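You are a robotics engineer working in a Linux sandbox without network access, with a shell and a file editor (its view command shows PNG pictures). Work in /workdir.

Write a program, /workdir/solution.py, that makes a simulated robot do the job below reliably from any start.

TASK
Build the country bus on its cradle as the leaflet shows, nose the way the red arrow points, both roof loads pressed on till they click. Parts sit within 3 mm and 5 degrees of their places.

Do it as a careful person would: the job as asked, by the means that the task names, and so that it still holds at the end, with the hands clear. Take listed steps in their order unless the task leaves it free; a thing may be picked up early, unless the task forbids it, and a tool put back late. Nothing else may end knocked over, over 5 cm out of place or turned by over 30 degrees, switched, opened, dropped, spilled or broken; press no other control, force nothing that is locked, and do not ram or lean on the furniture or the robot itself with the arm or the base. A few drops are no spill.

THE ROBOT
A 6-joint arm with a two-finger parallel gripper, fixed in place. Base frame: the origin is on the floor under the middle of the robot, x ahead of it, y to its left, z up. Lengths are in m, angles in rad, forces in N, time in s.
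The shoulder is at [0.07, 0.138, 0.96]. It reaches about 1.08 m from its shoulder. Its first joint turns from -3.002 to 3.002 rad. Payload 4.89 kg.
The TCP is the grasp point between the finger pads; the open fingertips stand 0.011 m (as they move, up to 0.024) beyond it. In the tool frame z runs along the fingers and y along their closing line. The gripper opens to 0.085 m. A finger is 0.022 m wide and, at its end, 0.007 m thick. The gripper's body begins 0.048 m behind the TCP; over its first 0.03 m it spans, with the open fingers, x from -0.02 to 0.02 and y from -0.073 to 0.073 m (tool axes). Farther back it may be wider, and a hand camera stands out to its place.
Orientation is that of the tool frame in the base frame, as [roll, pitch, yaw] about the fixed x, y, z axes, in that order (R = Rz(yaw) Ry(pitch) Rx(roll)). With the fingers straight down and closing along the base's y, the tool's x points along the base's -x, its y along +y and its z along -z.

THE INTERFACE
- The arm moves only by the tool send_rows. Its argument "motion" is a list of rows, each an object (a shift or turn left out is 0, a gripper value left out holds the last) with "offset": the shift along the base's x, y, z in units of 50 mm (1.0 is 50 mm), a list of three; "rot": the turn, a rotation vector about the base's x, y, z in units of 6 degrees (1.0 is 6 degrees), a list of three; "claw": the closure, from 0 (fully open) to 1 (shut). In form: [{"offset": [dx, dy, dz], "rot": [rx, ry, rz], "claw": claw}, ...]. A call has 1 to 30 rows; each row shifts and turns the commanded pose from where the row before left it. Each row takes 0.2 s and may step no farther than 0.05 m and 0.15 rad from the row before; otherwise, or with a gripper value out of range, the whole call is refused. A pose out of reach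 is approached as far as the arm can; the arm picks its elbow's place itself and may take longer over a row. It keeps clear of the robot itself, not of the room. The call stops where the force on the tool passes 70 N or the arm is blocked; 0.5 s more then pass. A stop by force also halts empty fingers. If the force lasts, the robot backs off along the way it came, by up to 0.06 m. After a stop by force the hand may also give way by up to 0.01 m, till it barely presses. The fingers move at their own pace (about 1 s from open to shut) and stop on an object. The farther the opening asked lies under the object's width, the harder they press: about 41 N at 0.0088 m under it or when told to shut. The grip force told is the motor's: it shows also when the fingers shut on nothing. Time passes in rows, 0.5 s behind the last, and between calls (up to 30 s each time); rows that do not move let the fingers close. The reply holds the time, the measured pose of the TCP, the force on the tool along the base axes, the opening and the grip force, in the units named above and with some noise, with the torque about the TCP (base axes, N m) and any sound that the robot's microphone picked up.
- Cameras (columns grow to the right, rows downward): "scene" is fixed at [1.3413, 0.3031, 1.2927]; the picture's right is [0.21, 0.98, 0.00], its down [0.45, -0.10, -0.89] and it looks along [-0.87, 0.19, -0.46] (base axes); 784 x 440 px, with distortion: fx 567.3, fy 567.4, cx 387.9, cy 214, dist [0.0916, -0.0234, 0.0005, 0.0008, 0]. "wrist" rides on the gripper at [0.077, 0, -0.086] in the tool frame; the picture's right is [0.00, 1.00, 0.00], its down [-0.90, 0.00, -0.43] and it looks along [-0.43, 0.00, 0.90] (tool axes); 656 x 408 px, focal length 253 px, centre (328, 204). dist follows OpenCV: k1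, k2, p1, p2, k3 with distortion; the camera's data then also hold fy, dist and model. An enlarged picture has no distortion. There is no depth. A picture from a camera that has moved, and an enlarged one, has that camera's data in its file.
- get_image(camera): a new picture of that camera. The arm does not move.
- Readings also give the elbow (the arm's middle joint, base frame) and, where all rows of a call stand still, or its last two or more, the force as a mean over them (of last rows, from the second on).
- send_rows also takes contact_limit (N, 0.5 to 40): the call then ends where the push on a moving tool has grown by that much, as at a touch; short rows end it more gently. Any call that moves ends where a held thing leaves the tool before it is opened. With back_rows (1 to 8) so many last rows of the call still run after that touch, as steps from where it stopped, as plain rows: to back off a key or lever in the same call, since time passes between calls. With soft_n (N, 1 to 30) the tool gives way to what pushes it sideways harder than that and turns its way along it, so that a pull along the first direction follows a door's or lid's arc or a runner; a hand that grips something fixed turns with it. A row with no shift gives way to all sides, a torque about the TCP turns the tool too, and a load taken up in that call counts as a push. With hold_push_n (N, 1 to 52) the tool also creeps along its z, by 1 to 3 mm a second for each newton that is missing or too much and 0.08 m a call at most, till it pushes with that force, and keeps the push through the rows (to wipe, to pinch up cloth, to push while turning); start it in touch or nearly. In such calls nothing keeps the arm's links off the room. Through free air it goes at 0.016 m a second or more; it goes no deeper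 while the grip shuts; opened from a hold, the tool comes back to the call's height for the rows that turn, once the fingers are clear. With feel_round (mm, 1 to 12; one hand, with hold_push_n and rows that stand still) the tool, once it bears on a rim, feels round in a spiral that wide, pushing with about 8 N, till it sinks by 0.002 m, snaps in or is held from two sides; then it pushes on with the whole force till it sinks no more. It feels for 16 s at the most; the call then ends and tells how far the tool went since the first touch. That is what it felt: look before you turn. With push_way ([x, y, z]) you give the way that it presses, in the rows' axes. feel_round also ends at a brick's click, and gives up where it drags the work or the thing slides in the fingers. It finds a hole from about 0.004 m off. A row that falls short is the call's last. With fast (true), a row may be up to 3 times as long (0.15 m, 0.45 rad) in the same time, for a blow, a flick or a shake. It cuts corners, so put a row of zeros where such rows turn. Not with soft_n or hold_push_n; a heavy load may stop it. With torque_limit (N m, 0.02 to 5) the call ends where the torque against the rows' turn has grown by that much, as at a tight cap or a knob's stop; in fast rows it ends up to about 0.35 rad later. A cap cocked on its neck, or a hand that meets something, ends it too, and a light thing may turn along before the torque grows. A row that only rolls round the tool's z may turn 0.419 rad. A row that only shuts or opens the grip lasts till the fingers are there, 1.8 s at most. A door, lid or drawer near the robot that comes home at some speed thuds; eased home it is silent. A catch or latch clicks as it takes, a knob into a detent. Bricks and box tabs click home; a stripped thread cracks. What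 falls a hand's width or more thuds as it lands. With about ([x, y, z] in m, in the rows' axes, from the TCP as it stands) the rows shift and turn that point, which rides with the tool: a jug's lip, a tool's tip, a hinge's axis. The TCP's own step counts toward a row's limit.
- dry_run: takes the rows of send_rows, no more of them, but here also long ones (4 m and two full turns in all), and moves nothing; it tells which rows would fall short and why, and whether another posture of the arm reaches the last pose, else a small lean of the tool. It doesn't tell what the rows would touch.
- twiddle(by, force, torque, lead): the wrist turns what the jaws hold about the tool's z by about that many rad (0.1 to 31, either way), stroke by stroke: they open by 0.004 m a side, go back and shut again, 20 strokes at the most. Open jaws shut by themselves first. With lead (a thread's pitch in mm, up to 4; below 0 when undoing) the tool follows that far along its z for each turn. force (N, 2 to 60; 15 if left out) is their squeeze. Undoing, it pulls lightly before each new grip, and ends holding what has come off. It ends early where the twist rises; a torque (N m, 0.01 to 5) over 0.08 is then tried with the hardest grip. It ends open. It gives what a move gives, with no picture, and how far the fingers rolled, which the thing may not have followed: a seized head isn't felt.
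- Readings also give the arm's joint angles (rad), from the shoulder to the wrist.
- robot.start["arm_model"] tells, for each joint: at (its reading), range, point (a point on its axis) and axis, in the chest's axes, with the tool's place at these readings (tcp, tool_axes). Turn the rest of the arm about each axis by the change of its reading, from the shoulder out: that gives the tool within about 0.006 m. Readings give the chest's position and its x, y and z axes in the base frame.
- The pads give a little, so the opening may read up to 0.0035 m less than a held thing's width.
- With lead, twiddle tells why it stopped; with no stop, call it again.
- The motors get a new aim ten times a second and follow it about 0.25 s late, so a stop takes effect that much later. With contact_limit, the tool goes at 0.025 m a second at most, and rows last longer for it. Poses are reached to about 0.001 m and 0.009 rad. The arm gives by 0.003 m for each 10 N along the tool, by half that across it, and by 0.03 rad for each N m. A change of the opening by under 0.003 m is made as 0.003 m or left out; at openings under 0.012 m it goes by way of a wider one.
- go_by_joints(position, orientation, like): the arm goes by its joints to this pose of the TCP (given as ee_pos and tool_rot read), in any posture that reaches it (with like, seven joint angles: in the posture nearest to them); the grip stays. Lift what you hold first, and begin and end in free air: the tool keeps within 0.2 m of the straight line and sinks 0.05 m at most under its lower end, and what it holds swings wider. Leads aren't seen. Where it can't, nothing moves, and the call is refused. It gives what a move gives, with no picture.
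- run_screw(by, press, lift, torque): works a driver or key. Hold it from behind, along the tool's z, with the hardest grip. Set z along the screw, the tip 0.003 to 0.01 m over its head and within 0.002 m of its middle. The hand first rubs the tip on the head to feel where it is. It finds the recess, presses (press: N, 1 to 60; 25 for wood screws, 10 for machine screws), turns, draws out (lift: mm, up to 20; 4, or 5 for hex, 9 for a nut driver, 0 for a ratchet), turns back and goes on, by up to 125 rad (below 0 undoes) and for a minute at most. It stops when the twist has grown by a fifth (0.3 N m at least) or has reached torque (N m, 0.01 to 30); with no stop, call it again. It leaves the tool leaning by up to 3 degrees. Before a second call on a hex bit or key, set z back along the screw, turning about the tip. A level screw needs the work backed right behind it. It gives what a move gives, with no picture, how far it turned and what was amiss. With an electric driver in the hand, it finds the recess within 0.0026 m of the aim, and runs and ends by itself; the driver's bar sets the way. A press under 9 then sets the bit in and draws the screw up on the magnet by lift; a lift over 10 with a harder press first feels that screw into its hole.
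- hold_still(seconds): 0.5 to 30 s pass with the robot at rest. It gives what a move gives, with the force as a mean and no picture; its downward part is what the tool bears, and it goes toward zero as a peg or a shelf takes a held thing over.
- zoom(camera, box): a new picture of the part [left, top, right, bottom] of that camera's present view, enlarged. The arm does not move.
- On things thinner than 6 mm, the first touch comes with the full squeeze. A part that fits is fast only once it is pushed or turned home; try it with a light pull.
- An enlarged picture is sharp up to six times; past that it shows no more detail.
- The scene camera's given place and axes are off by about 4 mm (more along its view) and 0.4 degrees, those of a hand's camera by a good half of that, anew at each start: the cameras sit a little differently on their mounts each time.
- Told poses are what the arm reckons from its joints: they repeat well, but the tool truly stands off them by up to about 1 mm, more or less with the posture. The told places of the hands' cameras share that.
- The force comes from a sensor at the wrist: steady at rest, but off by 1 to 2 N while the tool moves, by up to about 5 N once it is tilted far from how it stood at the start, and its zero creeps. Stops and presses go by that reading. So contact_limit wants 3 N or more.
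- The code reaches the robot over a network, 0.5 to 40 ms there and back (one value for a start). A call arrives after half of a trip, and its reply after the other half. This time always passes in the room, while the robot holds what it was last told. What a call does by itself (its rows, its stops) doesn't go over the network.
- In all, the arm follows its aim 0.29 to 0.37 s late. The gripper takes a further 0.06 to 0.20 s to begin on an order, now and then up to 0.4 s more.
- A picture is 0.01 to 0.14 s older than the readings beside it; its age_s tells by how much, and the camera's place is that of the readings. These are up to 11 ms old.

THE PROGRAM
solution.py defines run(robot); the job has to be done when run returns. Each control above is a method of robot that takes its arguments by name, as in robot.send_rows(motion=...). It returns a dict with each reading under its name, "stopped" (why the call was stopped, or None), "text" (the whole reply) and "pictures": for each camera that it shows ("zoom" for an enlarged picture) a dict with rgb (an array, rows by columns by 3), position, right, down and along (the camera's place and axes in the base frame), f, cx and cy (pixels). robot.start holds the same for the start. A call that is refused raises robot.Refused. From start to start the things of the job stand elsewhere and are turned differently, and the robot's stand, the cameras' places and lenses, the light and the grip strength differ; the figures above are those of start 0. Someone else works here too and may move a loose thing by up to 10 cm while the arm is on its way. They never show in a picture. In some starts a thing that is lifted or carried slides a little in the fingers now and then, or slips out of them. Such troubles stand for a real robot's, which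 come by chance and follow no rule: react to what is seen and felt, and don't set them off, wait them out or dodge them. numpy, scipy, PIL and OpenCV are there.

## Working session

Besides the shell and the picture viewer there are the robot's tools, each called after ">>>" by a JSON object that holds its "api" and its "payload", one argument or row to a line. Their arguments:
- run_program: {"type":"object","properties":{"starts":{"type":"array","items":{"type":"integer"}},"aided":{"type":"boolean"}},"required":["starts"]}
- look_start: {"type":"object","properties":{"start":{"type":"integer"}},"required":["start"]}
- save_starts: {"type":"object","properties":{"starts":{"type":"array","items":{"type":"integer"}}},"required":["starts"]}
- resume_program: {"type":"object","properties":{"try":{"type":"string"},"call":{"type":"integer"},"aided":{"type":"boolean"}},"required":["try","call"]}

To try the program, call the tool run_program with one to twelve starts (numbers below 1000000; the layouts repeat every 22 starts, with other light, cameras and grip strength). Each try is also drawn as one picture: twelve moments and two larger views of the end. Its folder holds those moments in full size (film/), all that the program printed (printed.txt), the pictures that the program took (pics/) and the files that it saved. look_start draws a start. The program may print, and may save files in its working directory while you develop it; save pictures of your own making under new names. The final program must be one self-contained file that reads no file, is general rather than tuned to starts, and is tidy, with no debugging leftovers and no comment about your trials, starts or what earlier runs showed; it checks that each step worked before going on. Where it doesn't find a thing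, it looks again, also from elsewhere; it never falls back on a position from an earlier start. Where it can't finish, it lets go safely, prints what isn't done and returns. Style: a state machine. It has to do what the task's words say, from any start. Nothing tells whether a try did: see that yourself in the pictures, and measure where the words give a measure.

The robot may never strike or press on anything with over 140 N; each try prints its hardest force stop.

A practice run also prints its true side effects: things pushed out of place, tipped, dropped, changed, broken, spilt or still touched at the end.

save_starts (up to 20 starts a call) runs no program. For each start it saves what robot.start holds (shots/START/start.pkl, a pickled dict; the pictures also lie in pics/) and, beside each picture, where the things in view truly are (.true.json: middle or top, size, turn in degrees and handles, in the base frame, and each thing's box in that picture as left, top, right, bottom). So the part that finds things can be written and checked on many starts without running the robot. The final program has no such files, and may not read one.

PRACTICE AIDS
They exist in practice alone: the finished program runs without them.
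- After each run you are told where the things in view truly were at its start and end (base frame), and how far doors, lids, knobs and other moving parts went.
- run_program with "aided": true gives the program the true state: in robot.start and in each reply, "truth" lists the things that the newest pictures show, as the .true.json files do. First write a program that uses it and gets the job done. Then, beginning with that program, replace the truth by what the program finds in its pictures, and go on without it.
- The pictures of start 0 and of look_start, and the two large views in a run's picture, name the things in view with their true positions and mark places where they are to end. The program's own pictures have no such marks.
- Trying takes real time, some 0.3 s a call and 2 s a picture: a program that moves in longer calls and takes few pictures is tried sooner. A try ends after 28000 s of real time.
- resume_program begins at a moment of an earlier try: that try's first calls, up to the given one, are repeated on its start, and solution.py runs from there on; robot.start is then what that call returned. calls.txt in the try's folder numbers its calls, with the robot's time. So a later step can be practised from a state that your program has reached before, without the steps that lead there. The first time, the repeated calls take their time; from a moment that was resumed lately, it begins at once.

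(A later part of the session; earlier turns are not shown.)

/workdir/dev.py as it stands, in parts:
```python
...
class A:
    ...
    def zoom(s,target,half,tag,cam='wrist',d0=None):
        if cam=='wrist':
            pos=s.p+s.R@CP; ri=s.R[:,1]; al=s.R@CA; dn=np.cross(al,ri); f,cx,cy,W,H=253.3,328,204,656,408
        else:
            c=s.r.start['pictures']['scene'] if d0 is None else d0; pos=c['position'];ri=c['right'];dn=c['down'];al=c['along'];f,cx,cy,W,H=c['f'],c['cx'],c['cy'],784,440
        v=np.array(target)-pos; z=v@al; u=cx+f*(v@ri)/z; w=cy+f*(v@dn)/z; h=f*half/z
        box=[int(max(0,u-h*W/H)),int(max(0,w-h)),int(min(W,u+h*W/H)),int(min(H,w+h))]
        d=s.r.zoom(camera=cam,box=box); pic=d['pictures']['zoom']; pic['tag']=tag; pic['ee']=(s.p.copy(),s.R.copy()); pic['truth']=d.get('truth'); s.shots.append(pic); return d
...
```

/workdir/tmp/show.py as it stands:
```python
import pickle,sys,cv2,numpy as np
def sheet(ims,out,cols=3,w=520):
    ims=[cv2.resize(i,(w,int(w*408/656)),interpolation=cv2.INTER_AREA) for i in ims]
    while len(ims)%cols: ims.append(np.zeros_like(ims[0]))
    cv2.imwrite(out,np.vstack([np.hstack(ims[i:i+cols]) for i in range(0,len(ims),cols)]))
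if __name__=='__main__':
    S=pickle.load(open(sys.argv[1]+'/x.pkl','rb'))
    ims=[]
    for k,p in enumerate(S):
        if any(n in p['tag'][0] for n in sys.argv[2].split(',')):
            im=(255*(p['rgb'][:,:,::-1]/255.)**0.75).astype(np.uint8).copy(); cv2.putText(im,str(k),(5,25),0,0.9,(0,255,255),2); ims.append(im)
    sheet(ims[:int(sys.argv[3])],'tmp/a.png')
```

```bash
cd /workdir; grep -v "^time_s" runs/007_start13/printed.txt | cut -c1-150 | head -62; python3 - <<'E'
import sys; sys.path.insert(0,'tmp')
from show import *
S=pickle.load(open('runs/007_start13/x.pkl','rb'))
ims=[(255*(p['rgb'][:,:,::-1]/255.)**0.5).astype(np.uint8) for p in S]
sheet([ims[i] for i in (4,1,3,5,6,7,8,9)],'tmp/a.png',3,520)
E
```

```text
(0, 0, 0) (0, 0, 0) 1 0 -> [-0.2 -0.3  0.2] [ 0.18 -0.11  0.06] [-0.2, -0.1, 0.2] 2.4 None
(0, 0, 0) (0, 0, 0) 1 0 -> [0. 0. 0.] [0. 0. 0.] [0.0, -0.2, 0.7] 3.2 None
(0.3, 0, 0) (0, 0, 0) 1 0 -> [0.3 1.  0.2] [0. 0. 0.] [-0.4, -0.3, -0.1] 4.1 None
(0.3, 0, 0) (0, 0, 0) 1 0 -> [-0.1  0.  -0.1] [0. 0. 0.] [-0.2, -0.1, 0.2] 5.0 None
(0.3, 0, 0) (0, 0, 0) 1 0 -> [ 1.  -0.4 -0.2] [0. 0. 0.] [-0.9, -0.2, -0.8] 5.8 None
(0.3, 0, 0) (0, 0, 0) 1 0 -> [0. 0. 0.] [0. 0. 0.] [-0.6, -0.4, -0.3] 6.7 None
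(0, 1, 0) (0, 0, 0) 1 0 -> [0.1 0.9 0.4] [0. 0. 0.] [-0.2, -0.3, -0.2] 7.6 None
(0, 1, 0) (0, 0, 0) 1 0 -> [ 0.4  0.9 -0.2] [0. 0. 0.] [-0.5, -0.2, 0.0] 8.4 None
(0, 1, 0) (0, 0, 0) 1 0 -> [-0.6  1.2 -0.1] [0. 0. 0.] [0.1, -0.4, -0.7] 9.3 None
(0, 1, 0) (0, 0, 0) 1 0 -> [0.4 1.  0.2] [0. 0. 0.] [0.3, -0.6, 0.0] 10.2 None
(0, 0, -2) (0, 0, 0) 1 0 -> [ 0.  -0.2 -2.1] [0. 0. 0.] [0.0, -0.1, -0.1] 11.1 None
(0, 0, -2) (0, 0, 0) 1 0 -> [ 0.1  0.2 -2. ] [0. 0. 0.] [-0.5, -0.2, 0.1] 11.9 None
(0, 0, -2) (0, 0, 0) 1 0 -> [-0.2 -0.2 -1.6] [0. 0. 0.] [-0.2, 0.2, 0.4] 12.8 None
(0, 0, -2) (0, 0, 0) 1 0 -> [ 0.1  0.1 -2.3] [0. 0. 0.] [0.2, 0.1, 0.0] 13.7 None
(0, 0, 0) (0, 0, 0) 1 0 -> [0.  0.  0.1] [0. 0. 0.] [-0.1, -0.4, 0.0] 14.5 None
(0, 0, 0) (0, 0, 0) 1 0 -> [0. 0. 0.] [0. 0. 0.] [-0.4, -0.2, 0.0] 15.4 None
(0, 0, 0) (0, 0, 0.3) 1 0 -> [0. 0. 0.] [0.06 0.   0.4 ] [0.0, 0.1, -0.4] 16.3 None
(0, 0, 0) (0, 0, 0.3) 1 0 -> [0. 0. 0.] [-0.   -0.    0.06] [-0.3, -0.4, -0.2] 17.1 None
(0, 0, 0) (0, 0, 0.3) 1 0 -> [0. 0. 0.] [0.   0.   0.52] [-0.3, 0.2, -0.1] 18.0 None
(0, 0, 0) (0, 0, 0.3) 1 0 -> [0. 0. 0.] [0. 0. 0.] [-0.1, 0.3, 0.0] 18.9 None
(0, 0, 0) (0.3, 0, 0) 1 0 -> [-0.2 -0.3 -0.2] [ 0.29 -0.11  0.4 ] [0.0, -0.1, 0.1] 20.0 None
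(0, 0, 0) (0.3, 0, 0) 1 0 -> [0. 0. 0.] [-0.    0.11 -0.  ] [0.3, -0.1, 0.3] 20.9 None
(0, 0, 0) (0.3, 0, 0) 1 0 -> [0. 0. 0.] [ 0.46 -0.22  0.  ] [-0.2, -0.1, -0.1] 21.8 None
(0, 0, 0) (0, 0, 0) 1 0 -> [ 0.  -0.1  0. ] [0. 0. 0.] [0.0, 0.0, -0.2] 22.6 None
(0, 0, 0) (0, 0, 0) 1 0 -> [0. 0. 0.] [0. 0. 0.] [0.1, 0.2, 0.0] 23.5 None
(-20, 0, 0) (0, 0, 0) 1 2 -> [-20.3   0.2   0.3] [0. 0. 0.] [0.1, 0.2, -0.3] 24.8 None
(20, 0, 0) (0, 0, 0) 1 2 -> [20.2  0.2 -0.2] [0. 0. 0.] [-0.3, -0.4, 0.1] 26.1 None
(-20, 0, 0) (0, 0, 0) 1 2 -> [-19.8   0.2  -0.2] [0. 0. 0.] [0.4, -0.2, -0.1] 27.3 None
(20, 0, 0) (0, 0, 0) 1 2 -> [19.4 -0.1  0.4] [0. 0. 0.] [-0.5, 0.0, -0.4] 28.6 None
(-100, 0, 0) (0, 0, 0) 3 2 -> [-99.4  -0.6  -0.2] [ 0.11  0.23 -0.11] [0.8, -0.3, -0.1] 30.2 None
(100, 0, 0) (0, 0, 0) 3 2 -> [99.7  0.4  0.2] [-0.    0.11  0.11] [-0.7, -0.2, -0.2] 31.9 None
(-100, 0, 0) (0, 0, 0) 3 2 -> [-99.8  -0.4   0.2] [ 0.   -0.11  0.  ] [0.3, -0.3, -0.2] 33.6 None
(100, 0, 0) (0, 0, 0) 3 2 -> [100.    0.4  -0.3] [-0.    0.11 -0.11] [-0.4, 0.0, 0.1] 35.3 None
(0, 0, -10) (0, 0, 0) 10 0 -> [  0.3   0.3 -10. ] [-0.    0.    0.11] [0.0, -0.6, 0.3] 37.9 None
(0, 0, 10) (0, 0, 0) 10 0 -> [-0.4 -0.2  9.9] [0. 0. 0.] [0.1, 0.3, -0.3] 40.6 None
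(0, 0, -10) (0, 0, 0) 10 0 -> [  0.    0.  -10.2] [0. 0. 0.] [0.1, 0.0, 0.4] 43.3 None
(0, 0, 10) (0, 0, 0) 10 0 -> [ 0.2  0.2 10.2] [0. 0. 0.] [-0.1, -0.1, -0.4] 45.9 None
0.1 0.0773 0.2 47.2 [0.2013, 0.5544, 0.9415]
0.3 0.0592 0.0 48.5 [0.2013, 0.5544, 0.9415]
0.5 0.0423 0.2 49.6 [0.2013, 0.5544, 0.9415]
0.7 0.0252 0.1 50.8 [0.2013, 0.5544, 0.9415]
0.8 0.0171 0.1 52.1 [0.2012, 0.5544, 0.9415]
0.9 0.0084 0.1 53.4 [0.2013, 0.5544, 0.9415]
0.95 0.0049 0.1 54.7 [0.2013, 0.5544, 0.9415]
1 0.0 20.7 55.7 [0.2013, 0.5544, 0.9415]
0.5 0.0427 0.0 57.2 [0.2013, 0.5544, 0.9415]
0.52 0.0399 0.1 58.8 [0.2012, 0.5544, 0.9415]
0.54 0.0399 0.1 59.6 [0.2013, 0.5544, 0.9415]
0 0.0851 0.1 61.3 [0.2013, 0.5544, 0.9415]
STOP stopped in row 22: the force on the tool changed by as much as was asked; the commanded pose now lies on the row's line, as far along as the tool
0 0.0851 [0.1003, 0.361, 0.7508] [-0.02, -0.03, 0.63]
STOP stopped in row 16: the force on the tool changed by as much as was asked; the commanded pose now lies on the row's line, as far along as the tool
0.2 0.0679 [0.1001, 0.3605, 0.7568] [-0.02, -0.12, 0.7]
STOP stopped in row 12: the force on the tool changed by as much as was asked; the commanded pose now lies on the row's line, as far along as the tool
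0.4 0.0511 [0.1001, 0.3603, 0.7609] [-0.07, -0.24, 0.35]
(0, 0, 0) (0, 0, 0) 1 0 -> [0. 0. 0.] [0. 0. 0.] [-0.2, -0.3, -0.1] 88.1 None
(0, 0, -1) (0, 0, 0) 1 0 -> [ 0.   0.1 -0.2] [-0.12 -0.11 -0.06] [-0.4, -0.1, 3.1] 89.0 None
(0, 0, -1) (0, 0, 0) 1 0 -> [ 0.   0.1 -0.1] [-0.13  0.    0.  ] [-1.3, -0.2, 5.9] 89.8 None
(0, 0, -1) (0, 0, 0) 1 0 -> [0.  0.1 0. ] [-0.   -0.11  0.  ] [-1.6, -1.4, 9.1] 90.7 None
(0, 0, 0) (0, 0, 0) 1 0 -> [0. 0. 0.] [0. 0. 0.] [-1.4, -1.3, 9.1] 91.6 None
(0, 0, 1) (0, 0, 0) 1 0 -> [0. 0. 0.] [0. 0. 0.] [-1.0, -0.9, 6.5] 92.4 None
(0, 0, 1) (0, 0, 0) 1 0 -> [ 0.  -0.1  0.1] [ 0.    0.11 -0.  ] [-0.4, -0.5, 3.5] 93.3 None
```

View /workdir/tmp/a.png

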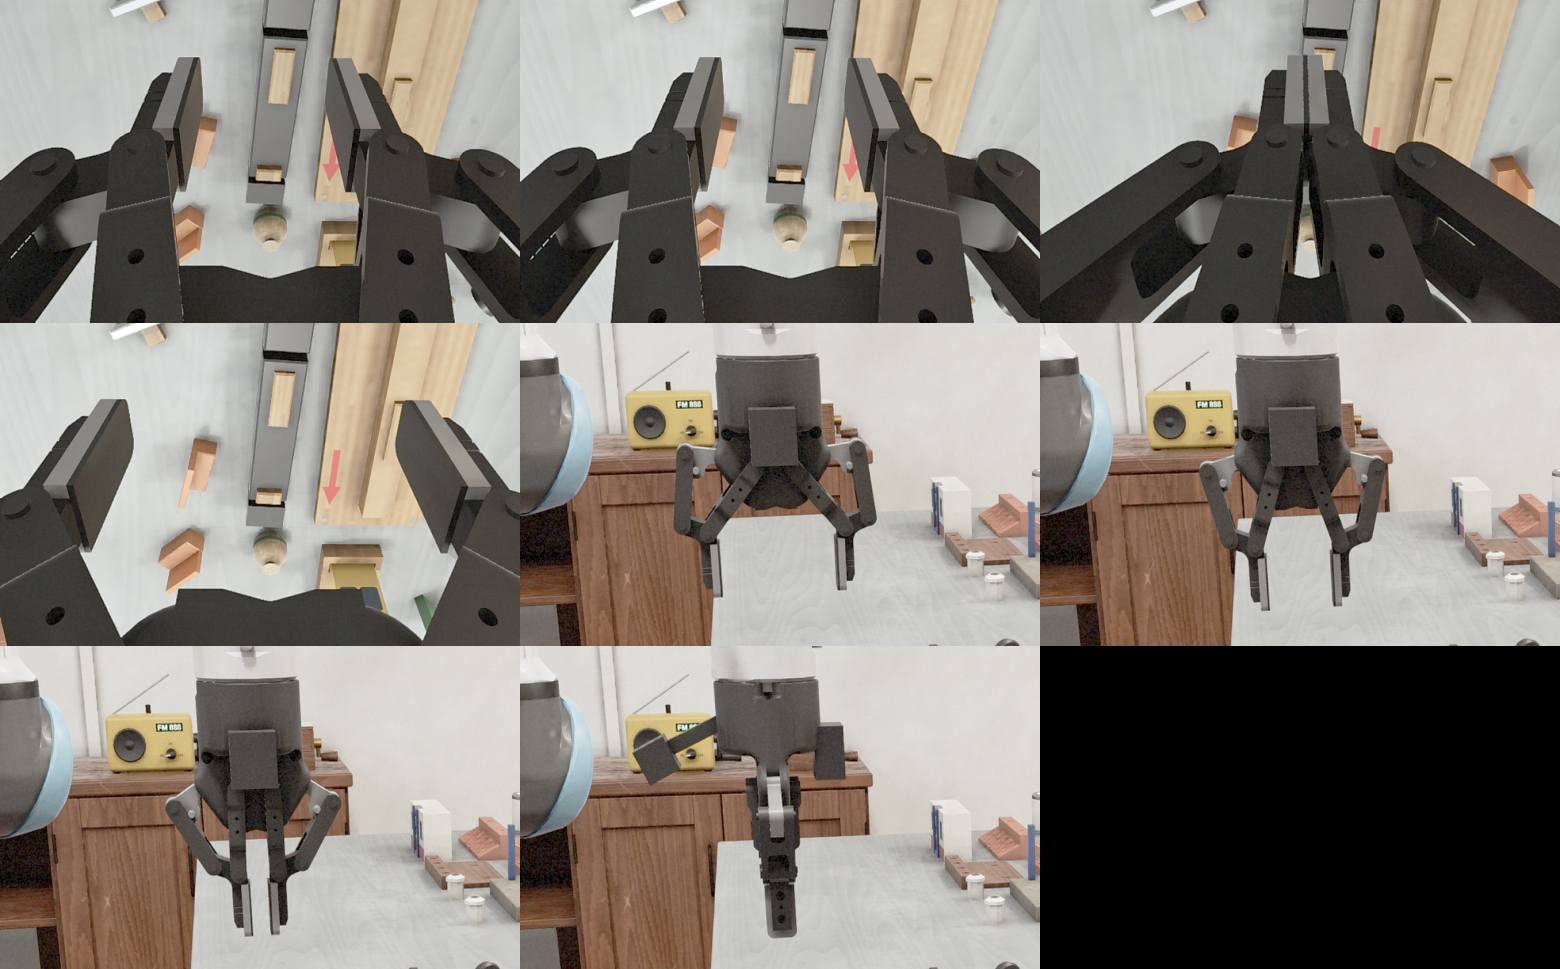

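```bash
mkdir -p /workdir/src; cd /workdir
cat > src/10_geometry.py <<'E'
"""Builds the toy country bus on its cradle.

Every part has a small solid model. The wrist camera finds the parts by matching these models
to its pictures, a planner picks grips that are clear and in reach at both ends of the carry,
and each part is measured in the hand against its seat before it is pushed home by feel.
The job itself is the state machine in class Job at the end of the file.

Lengths are in m and poses are 4 x 4 matrices; only the models are written in mm.
"""
import itertools
from dataclasses import dataclass, field

import cv2
import numpy as np
from scipy import ndimage
from scipy.spatial import ConvexHull, cKDTree
from scipy.spatial.transform import Rotation

MM = 0.001
DEG = np.pi / 180
X, Y, Z = np.eye(3)


# ---------------------------------------------------------------- poses

def unit(v):
    return v / np.maximum(np.linalg.norm(v, axis=-1, keepdims=True), 1e-12)


def turn(rotvec):
    return cv2.Rodrigues(np.asarray(rotvec, float))[0]


def rotvec(R):
    return Rotation.from_matrix(R[:3, :3]).as_rotvec()


def pose(p=(0, 0, 0), R=None):
    T = np.eye(4)
    T[:3, 3] = p
    if R is not None:
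        T[:3, :3] = R
    return T


def inverse(T):
    return pose(-T[:3, :3].T @ T[:3, 3], T[:3, :3].T)


def apply(T, points):
    return points @ T[:3, :3].T + T[:3, 3]


def shifted(T, shift):
    return pose(T[:3, 3] + shift, T[:3, :3])


def nudged(T, delta):
    """T moved by delta: a shift and a turn about its own origin, both in base axes."""
    return pose(T[:3, 3] + delta[:3], turn(delta[3:]) @ T[:3, :3])


def difference(A, B):
    """The delta that takes pose B to pose A."""
    return np.r_[A[:3, 3] - B[:3, 3], rotvec(A[:3, :3] @ B[:3, :3].T)]


def align(a, b):
    """The smallest rotation that takes direction a to direction b."""
    axis = np.cross(a, b)
    if np.linalg.norm(axis) < 1e-9:
        axis = np.cross(a, X if abs(a[0]) < 0.9 else Y)
    return turn(unit(axis) * np.arccos(np.clip(np.dot(a, b), -1, 1)))


def norm(v):
    return float(np.linalg.norm(v))


# ---------------------------------------------------------------- solid models

class Solid:
    """A convex piece of a model, given by its corners (m)."""

    def __init__(self, corners, colour, rounded=False):
        self.corners, self.colour, self.rounded = np.asarray(corners, float), colour, rounded
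        hull = ConvexHull(self.corners)
        _, first, face = np.unique(np.round(hull.equations, 6) + 0.0, axis=0,
                                   return_index=True, return_inverse=True)
        self.hull, self.face, self.planes = hull, face.ravel(), hull.equations[first]
        self.centre = (self.corners.min(0) + self.corners.max(0)) / 2
        self.radius = np.linalg.norm(self.corners - self.centre, axis=1).max()

    def depth(self, points):
        """How far the points lie outside (negative: inside)."""
        return (points @ self.planes[:, :3].T + self.planes[:, 3]).max(1)

    def hides(self, eye, points):
        """Which of the points this piece hides from the eye."""
        start = self.planes[:, :3] @ eye + self.planes[:, 3] + 0.12 * MM
        rate = (points - eye) @ self.planes[:, :3].T
        rate[np.abs(rate) < 1e-12] = 1e-12
        t = -start / rate
        enter = np.where(rate < 0, t, 0).max(1)
        leave = np.where(rate > 0, t, 1).min(1)
        return enter < leave

    def edges(self):
        """Each edge as its two ends and the normals of the two faces that meet in it."""
        for i, neighbours in enumerate(self.hull.neighbors):
            for k, j in enumerate(neighbours):
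                if i < j and self.face[i] != self.face[j]:
                    a, b = self.corners[np.delete(self.hull.simplices[i], k)]
                    yield a, b, self.planes[self.face[i], :3], self.planes[self.face[j], :3]

    def skin(self, step):
        """Points spread over the faces, with their normals."""
        for plane in self.planes:
            normal = plane[:3]
            u = unit(np.cross(normal, X if abs(normal[0]) < 0.7 else Y))
            axes = np.array([u, np.cross(normal, u)])
            flat = self.corners[np.abs(self.corners @ normal + plane[3]) < 1e-6] @ axes.T
            if np.ptp(flat, axis=0).prod() < step * step / 2:
                continue
            grid = np.array(list(itertools.product(*map(spread, flat.min(0), flat.max(0), [step] * 2))))
            points = grid @ axes - plane[3] * normal
            points = points[self.depth(points) < 1e-6]
            yield points, np.tile(normal, (len(points), 1))


def spread(low, high, step):
    """The middles of equal cells of about that step between low and high."""
    n = max(1, int(round((high - low) / step)))
    return low + (np.arange(n) + 0.5) * (high - low) / n


def box(x, y, z, colour, bevel=0.0, rounded=False, bevel_axes=(0, 1, 2)):
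    """A block in mm; a single number stands for a span that is centred on zero."""
    spans = np.array([(-s / 2, s / 2) if np.isscalar(s) else s for s in (x, y, z)], float)
    middle, corners = spans.mean(1), []
    for corner in itertools.product(*spans):
        inward = np.sign(middle - corner) * bevel * np.isin(range(3), bevel_axes)
        corners += [corner + inward * (np.arange(3) != k) for k in bevel_axes]
    return [Solid(np.unique(corners, axis=0) * MM, colour, rounded)]


def pocketed(x, y, z, colour, pockets):
    """A block with square pockets (each three spans) cut from it, as a list of plain blocks."""
    blocks = [[(-s / 2, s / 2) if np.isscalar(s) else s for s in (x, y, z)]]
    for pocket in pockets:
        pocket = [(-s / 2, s / 2) if np.isscalar(s) else s for s in pocket]
        rest = []
        for block in blocks:
            if any(b[1] <= p[0] or b[0] >= p[1] for b, p in zip(block, pocket)):
                rest.append(block)
                continue
            for k in (2, 1, 0):
                (low, high), (start, end) = block[k], pocket[k]
                for span in ((low, start), (end, high)):
                    if span[1] > span[0]:
                        rest.append(block[:k] + [span] + block[k + 1:])
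                block = block[:k] + [(max(low, start), min(high, end))] + block[k + 1:]
        blocks = rest
    return [solid for block in blocks for solid in box(*block, colour)]


class Lathe:
    """A turned piece: its outline is a list of (height, radius) in mm along the axis."""

    def __init__(self, outline, colour, axis=Z, at=(0, 0, 0), rounded=False):
        self.outline, self.colour, self.rounded = np.array(outline, float) * MM, colour, rounded
        self.frame = pose(np.array(at, float) * MM, align(Z, axis))
        self.bands = [(a, b) for a, b in zip(self.outline, self.outline[1:]) if b[0] > a[0]]

    def ring(self, height, radius, count):
        angles = np.arange(count) * 2 * np.pi / count
        out = np.c_[np.cos(angles), np.sin(angles), np.zeros(count)]
        return apply(self.frame, out * radius + Z * height), out @ self.frame[:3, :3].T

    def solids(self):
        return [Solid(np.vstack([self.ring(*a, 16)[0], self.ring(*b, 16)[0]]), self.colour)
                for a, b in self.bands]

    def rims(self, step):
        """Samples of the circular edges: points, tangents and the two faces' normals."""
        axis = self.frame[:3, 2]
        closed = np.vstack([[self.outline[0, 0], 0], self.outline, [self.outline[-1, 0], 0]])
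        slopes = unit(np.diff(closed, axis=0))
        for (height, radius), before, after in zip(self.outline, slopes, slopes[1:]):
            points, out = self.ring(height, radius, max(10, int(2 * np.pi * radius / step)))
            yield (points, np.cross(axis, out),
                   out * before[0] - axis * before[1], out * after[0] - axis * after[1])

    def limbs(self, eye, step):
        """Samples of the outline that the eye sees along the sides: points and tangents."""
        eye = apply(inverse(self.frame), eye)
        away, bearing = np.hypot(eye[0], eye[1]), np.arctan2(eye[1], eye[0])
        for (h0, r0), (h1, r1) in self.bands:
            slope = (r1 - r0) / (h1 - h0)
            cosine = (r0 + slope * (eye[2] - h0)) / max(away, 1e-9)
            if abs(cosine) >= 1:
                continue
            h = spread(h0, h1, step / np.hypot(1, slope))[:, None]
            for angle in bearing + np.arccos(cosine) * np.array([-1, 1]):
                out = np.array([np.cos(angle), np.sin(angle), 0])
                points = apply(self.frame, out * (r0 + slope * (h - h0)) + Z * h)
                yield points, np.tile(self.frame[:3, :3] @ unit(Z + slope * out), (len(h), 1))


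@dataclass
class Print:
    """A flat convex mark on a face: its corners in mm, the face's normal and its colour."""
    corners: list
    normal: np.ndarray
    colour: str


class Model:
    """A rigid shape with samples of its edges and of its surface."""

    def __init__(self, pieces, step=2.0):
        self.step = step * MM
        self.lathes = [p for p in pieces if isinstance(p, Lathe)]
        blocks = [p for p in pieces if isinstance(p, Solid)]
        prints = [p for p in pieces if isinstance(p, Print)]
        self.solids = blocks + [s for lathe in self.lathes for s in lathe.solids()]
        corners = np.vstack([s.corners for s in self.solids])
        self.corners = corners[ConvexHull(corners).vertices]
        self.centre = (corners.min(0) + corners.max(0)) / 2
        self.radius = np.linalg.norm(corners - self.centre, axis=1).max()
        self._sample_edges(blocks, prints)
        self._sample_skin(prints)

    def _colour_at(self, points):
        colours = np.full(len(points), "", "U8")
        for solid in self.solids:
            colours[solid.depth(points) < 0] = solid.colour
        return colours

    def _line(self, a, b, *normals):
        points = a + spread(0, 1, self.step / norm(b - a))[:, None] * (b - a)
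        return [points] + [np.tile(v, (len(points), 1)) for v in (unit(b - a), *normals)]

    def _sample_edges(self, blocks, prints):
        rows, probe = [], 0.25 * MM
        for piece in blocks + self.lathes:
            if isinstance(piece, Lathe):
                lines = list(piece.rims(self.step))
            else:
                lines = [self._line(*e) for e in piece.edges() if norm(e[0] - e[1]) > self.step]
            p, tangent, a, b = (np.vstack(column) for column in zip(*lines))
            cosine = (a * b).sum(1, keepdims=True)
            over_a = self._colour_at(p + probe * (a - unit(b - a * cosine)))
            over_b = self._colour_at(p + probe * (b - unit(a - b * cosine)))
            open_corner = self._colour_at(p + probe * (a + b)) == ""
            flush = open_corner & ((over_a == piece.colour) | (over_b == piece.colour))
            keep = ((over_a == "") | (over_b == "")) & ~flush
            rows.append(np.c_[p, tangent, a, b, np.full(len(p), piece.rounded)][keep])
        for mark in prints:
            corners = np.array(mark.corners, float) * MM
            for a, b in zip(corners, np.roll(corners, 1, 0)):
                line = self._line(a, b, mark.normal, mark.normal)
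                rows.append(np.c_[np.hstack(line), np.zeros(len(line[0]))])
        self.edge_rows = np.vstack(rows)

    def _sample_skin(self, prints):
        rows = [(p, n, np.full(len(p), s.colour, "U8")) for s in self.solids for p, n in s.skin(1.5 * self.step)]
        points, normals, colours = (np.concatenate(column) for column in zip(*rows))
        for mark in prints:
            corners = np.array(mark.corners, float) * MM
            slab = Solid(np.vstack([corners - mark.normal * MM, corners + mark.normal * MM]), mark.colour)
            colours[slab.depth(points) < 0] = mark.colour
        bare = self._colour_at(points + normals * 0.2 * MM) == ""
        self.skin, self.skin_normals, self.skin_colours = points[bare], normals[bare], colours[bare]
        self.cloud = np.vstack([self.skin, self.edge_rows[::2, :3]])

    def outline(self, eye):
        """The edge samples that face the eye: points, tangents and whether they are on the rim."""
        rows = self.edge_rows
        view = unit(eye - rows[:, :3])
        a, b = (view * rows[:, 6:9]).sum(1), (view * rows[:, 9:12]).sum(1)
        rim = np.minimum(a, b) < 0.05
        keep = (np.maximum(a, b) > 0.05) & (rim | (rows[:, 12] == 0))
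        points, tangents, rims = [rows[keep, :3]], [rows[keep, 3:6]], [rim[keep]]
        for lathe in self.lathes:
            for p, tangent in lathe.limbs(eye, self.step):
                points.append(p)
                tangents.append(tangent)
                rims.append(np.ones(len(p), bool))
        return np.vstack(points), np.vstack(tangents), np.concatenate(rims)


def hidden_by(solids, T, eye, points):
    """Which of the points the solids, standing at pose T, hide from the eye."""
    back = inverse(T)
    eye, points = apply(back, eye), apply(back, points)
    rays = unit(points - eye)
    hidden = np.zeros(len(points), bool)
    for solid in solids:
        to = solid.centre - eye
        near = np.flatnonzero((to @ to - (rays @ to) ** 2 < solid.radius ** 2) & ~hidden)
        if len(near):
            hidden[near] = solid.hides(eye, points[near])
    return hidden
E
cat > tmp/rect.py <<'E'
import pickle,sys,cv2,numpy as np
sys.path.insert(0,'tmp')
exec(open('src/10_geometry.py').read())
def rectify(p,T,ext,res=5):
    # T: plane frame; ext=(x0,x1,y0,y1) mm
    xs=np.arange(ext[0],ext[1],1/res); ys=np.arange(ext[3],ext[2],-1/res)
    G=np.stack(np.meshgrid(xs,ys),-1); P=apply(T,np.dstack([G,G[...,0]*0])*MM)-p['position']
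    z=P@p['along']; u=p['cx']+p['f']*(P@p['right'])/z; v=p['cy']+p['f']*(P@p['down'])/z
    im=cv2.remap(p['rgb'][:,:,::-1].copy(),u.astype('f4'),v.astype('f4'),cv2.INTER_LINEAR)
    im=(255*(im/255.)**0.7).astype(np.uint8)
    for x in range(int(np.ceil(ext[0]/10))*10,int(ext[1]),10):
        c=int((x-ext[0])*res); im[:8,c]=(0,255,255); cv2.putText(im,str(x),(c-8,18),0,0.3,(0,255,255),1)
    for y in range(int(np.ceil(ext[2]/10))*10+10,int(ext[3]),10):
        c=int((ext[3]-y)*res); im[c,:8]=(0,255,255); cv2.putText(im,str(y),(9,c+3),0,0.3,(0,255,255),1)
    return im
E
python3 - <<'E'
exec(open('/workdir/tmp/rect.py').read())
S=pickle.load(open('runs/006_start20/x.pkl','rb')); S3=pickle.load(open('runs/006_start3/x.pkl','rb'))
print([(k,p['tag'][0][-5:],round(p['tag'][3],1)) for k,p in enumerate(S3) if p['tag'][2]!='scene' and (p['tag'][3]>0)])
def F(x,y,z,yaw): return pose((x,y,z),turn(Z*yaw*DEG))
k3=[k for k,p in enumerate(S3) if 'roof' in p['tag'][0] and p['tag'][2]!='scene' and p['tag'][3]>0][0]
ims=[rectify(S[73],F(0.31,0.565,0.75,0),(-150,150,-60,60)),rectify(S[2],F(0.31,0.459,0.772,1),(-150,150,-25,25)),rectify(S[25],F(0.687,0.321,0.76,83),(-150,150,-35,35)),rectify(S3[k3],F(0.056,0.768,0.752,-74),(-150,150,-35,35)),rectify(S[78],F(0.583,0.565,0.758,0),(-150,150,-35,35))]
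cv2.imwrite('tmp/a.png',np.vstack(ims))
E
```

```text
[(2, 'assis', 0.4), (7, 'l set', 0.4), (11, 'l set', 0.4), (17, 'umper', 0.4), (21, 'onnet', 0.4), (26, ' body', 0.4), (31, 'bench', 0.4), (36, 'bench', 0.4), (42, 'bench', 0.4), (47, 'panel', 0.4), (52, 'board', 0.4), (57, 'wheel', 0.4), (60, ' roof', 0.4), (65, 'churn', 0.4), (69, ' sack', 0.4), (75, 'radle', 0.4), (80, 'rack', 0.4)]
```

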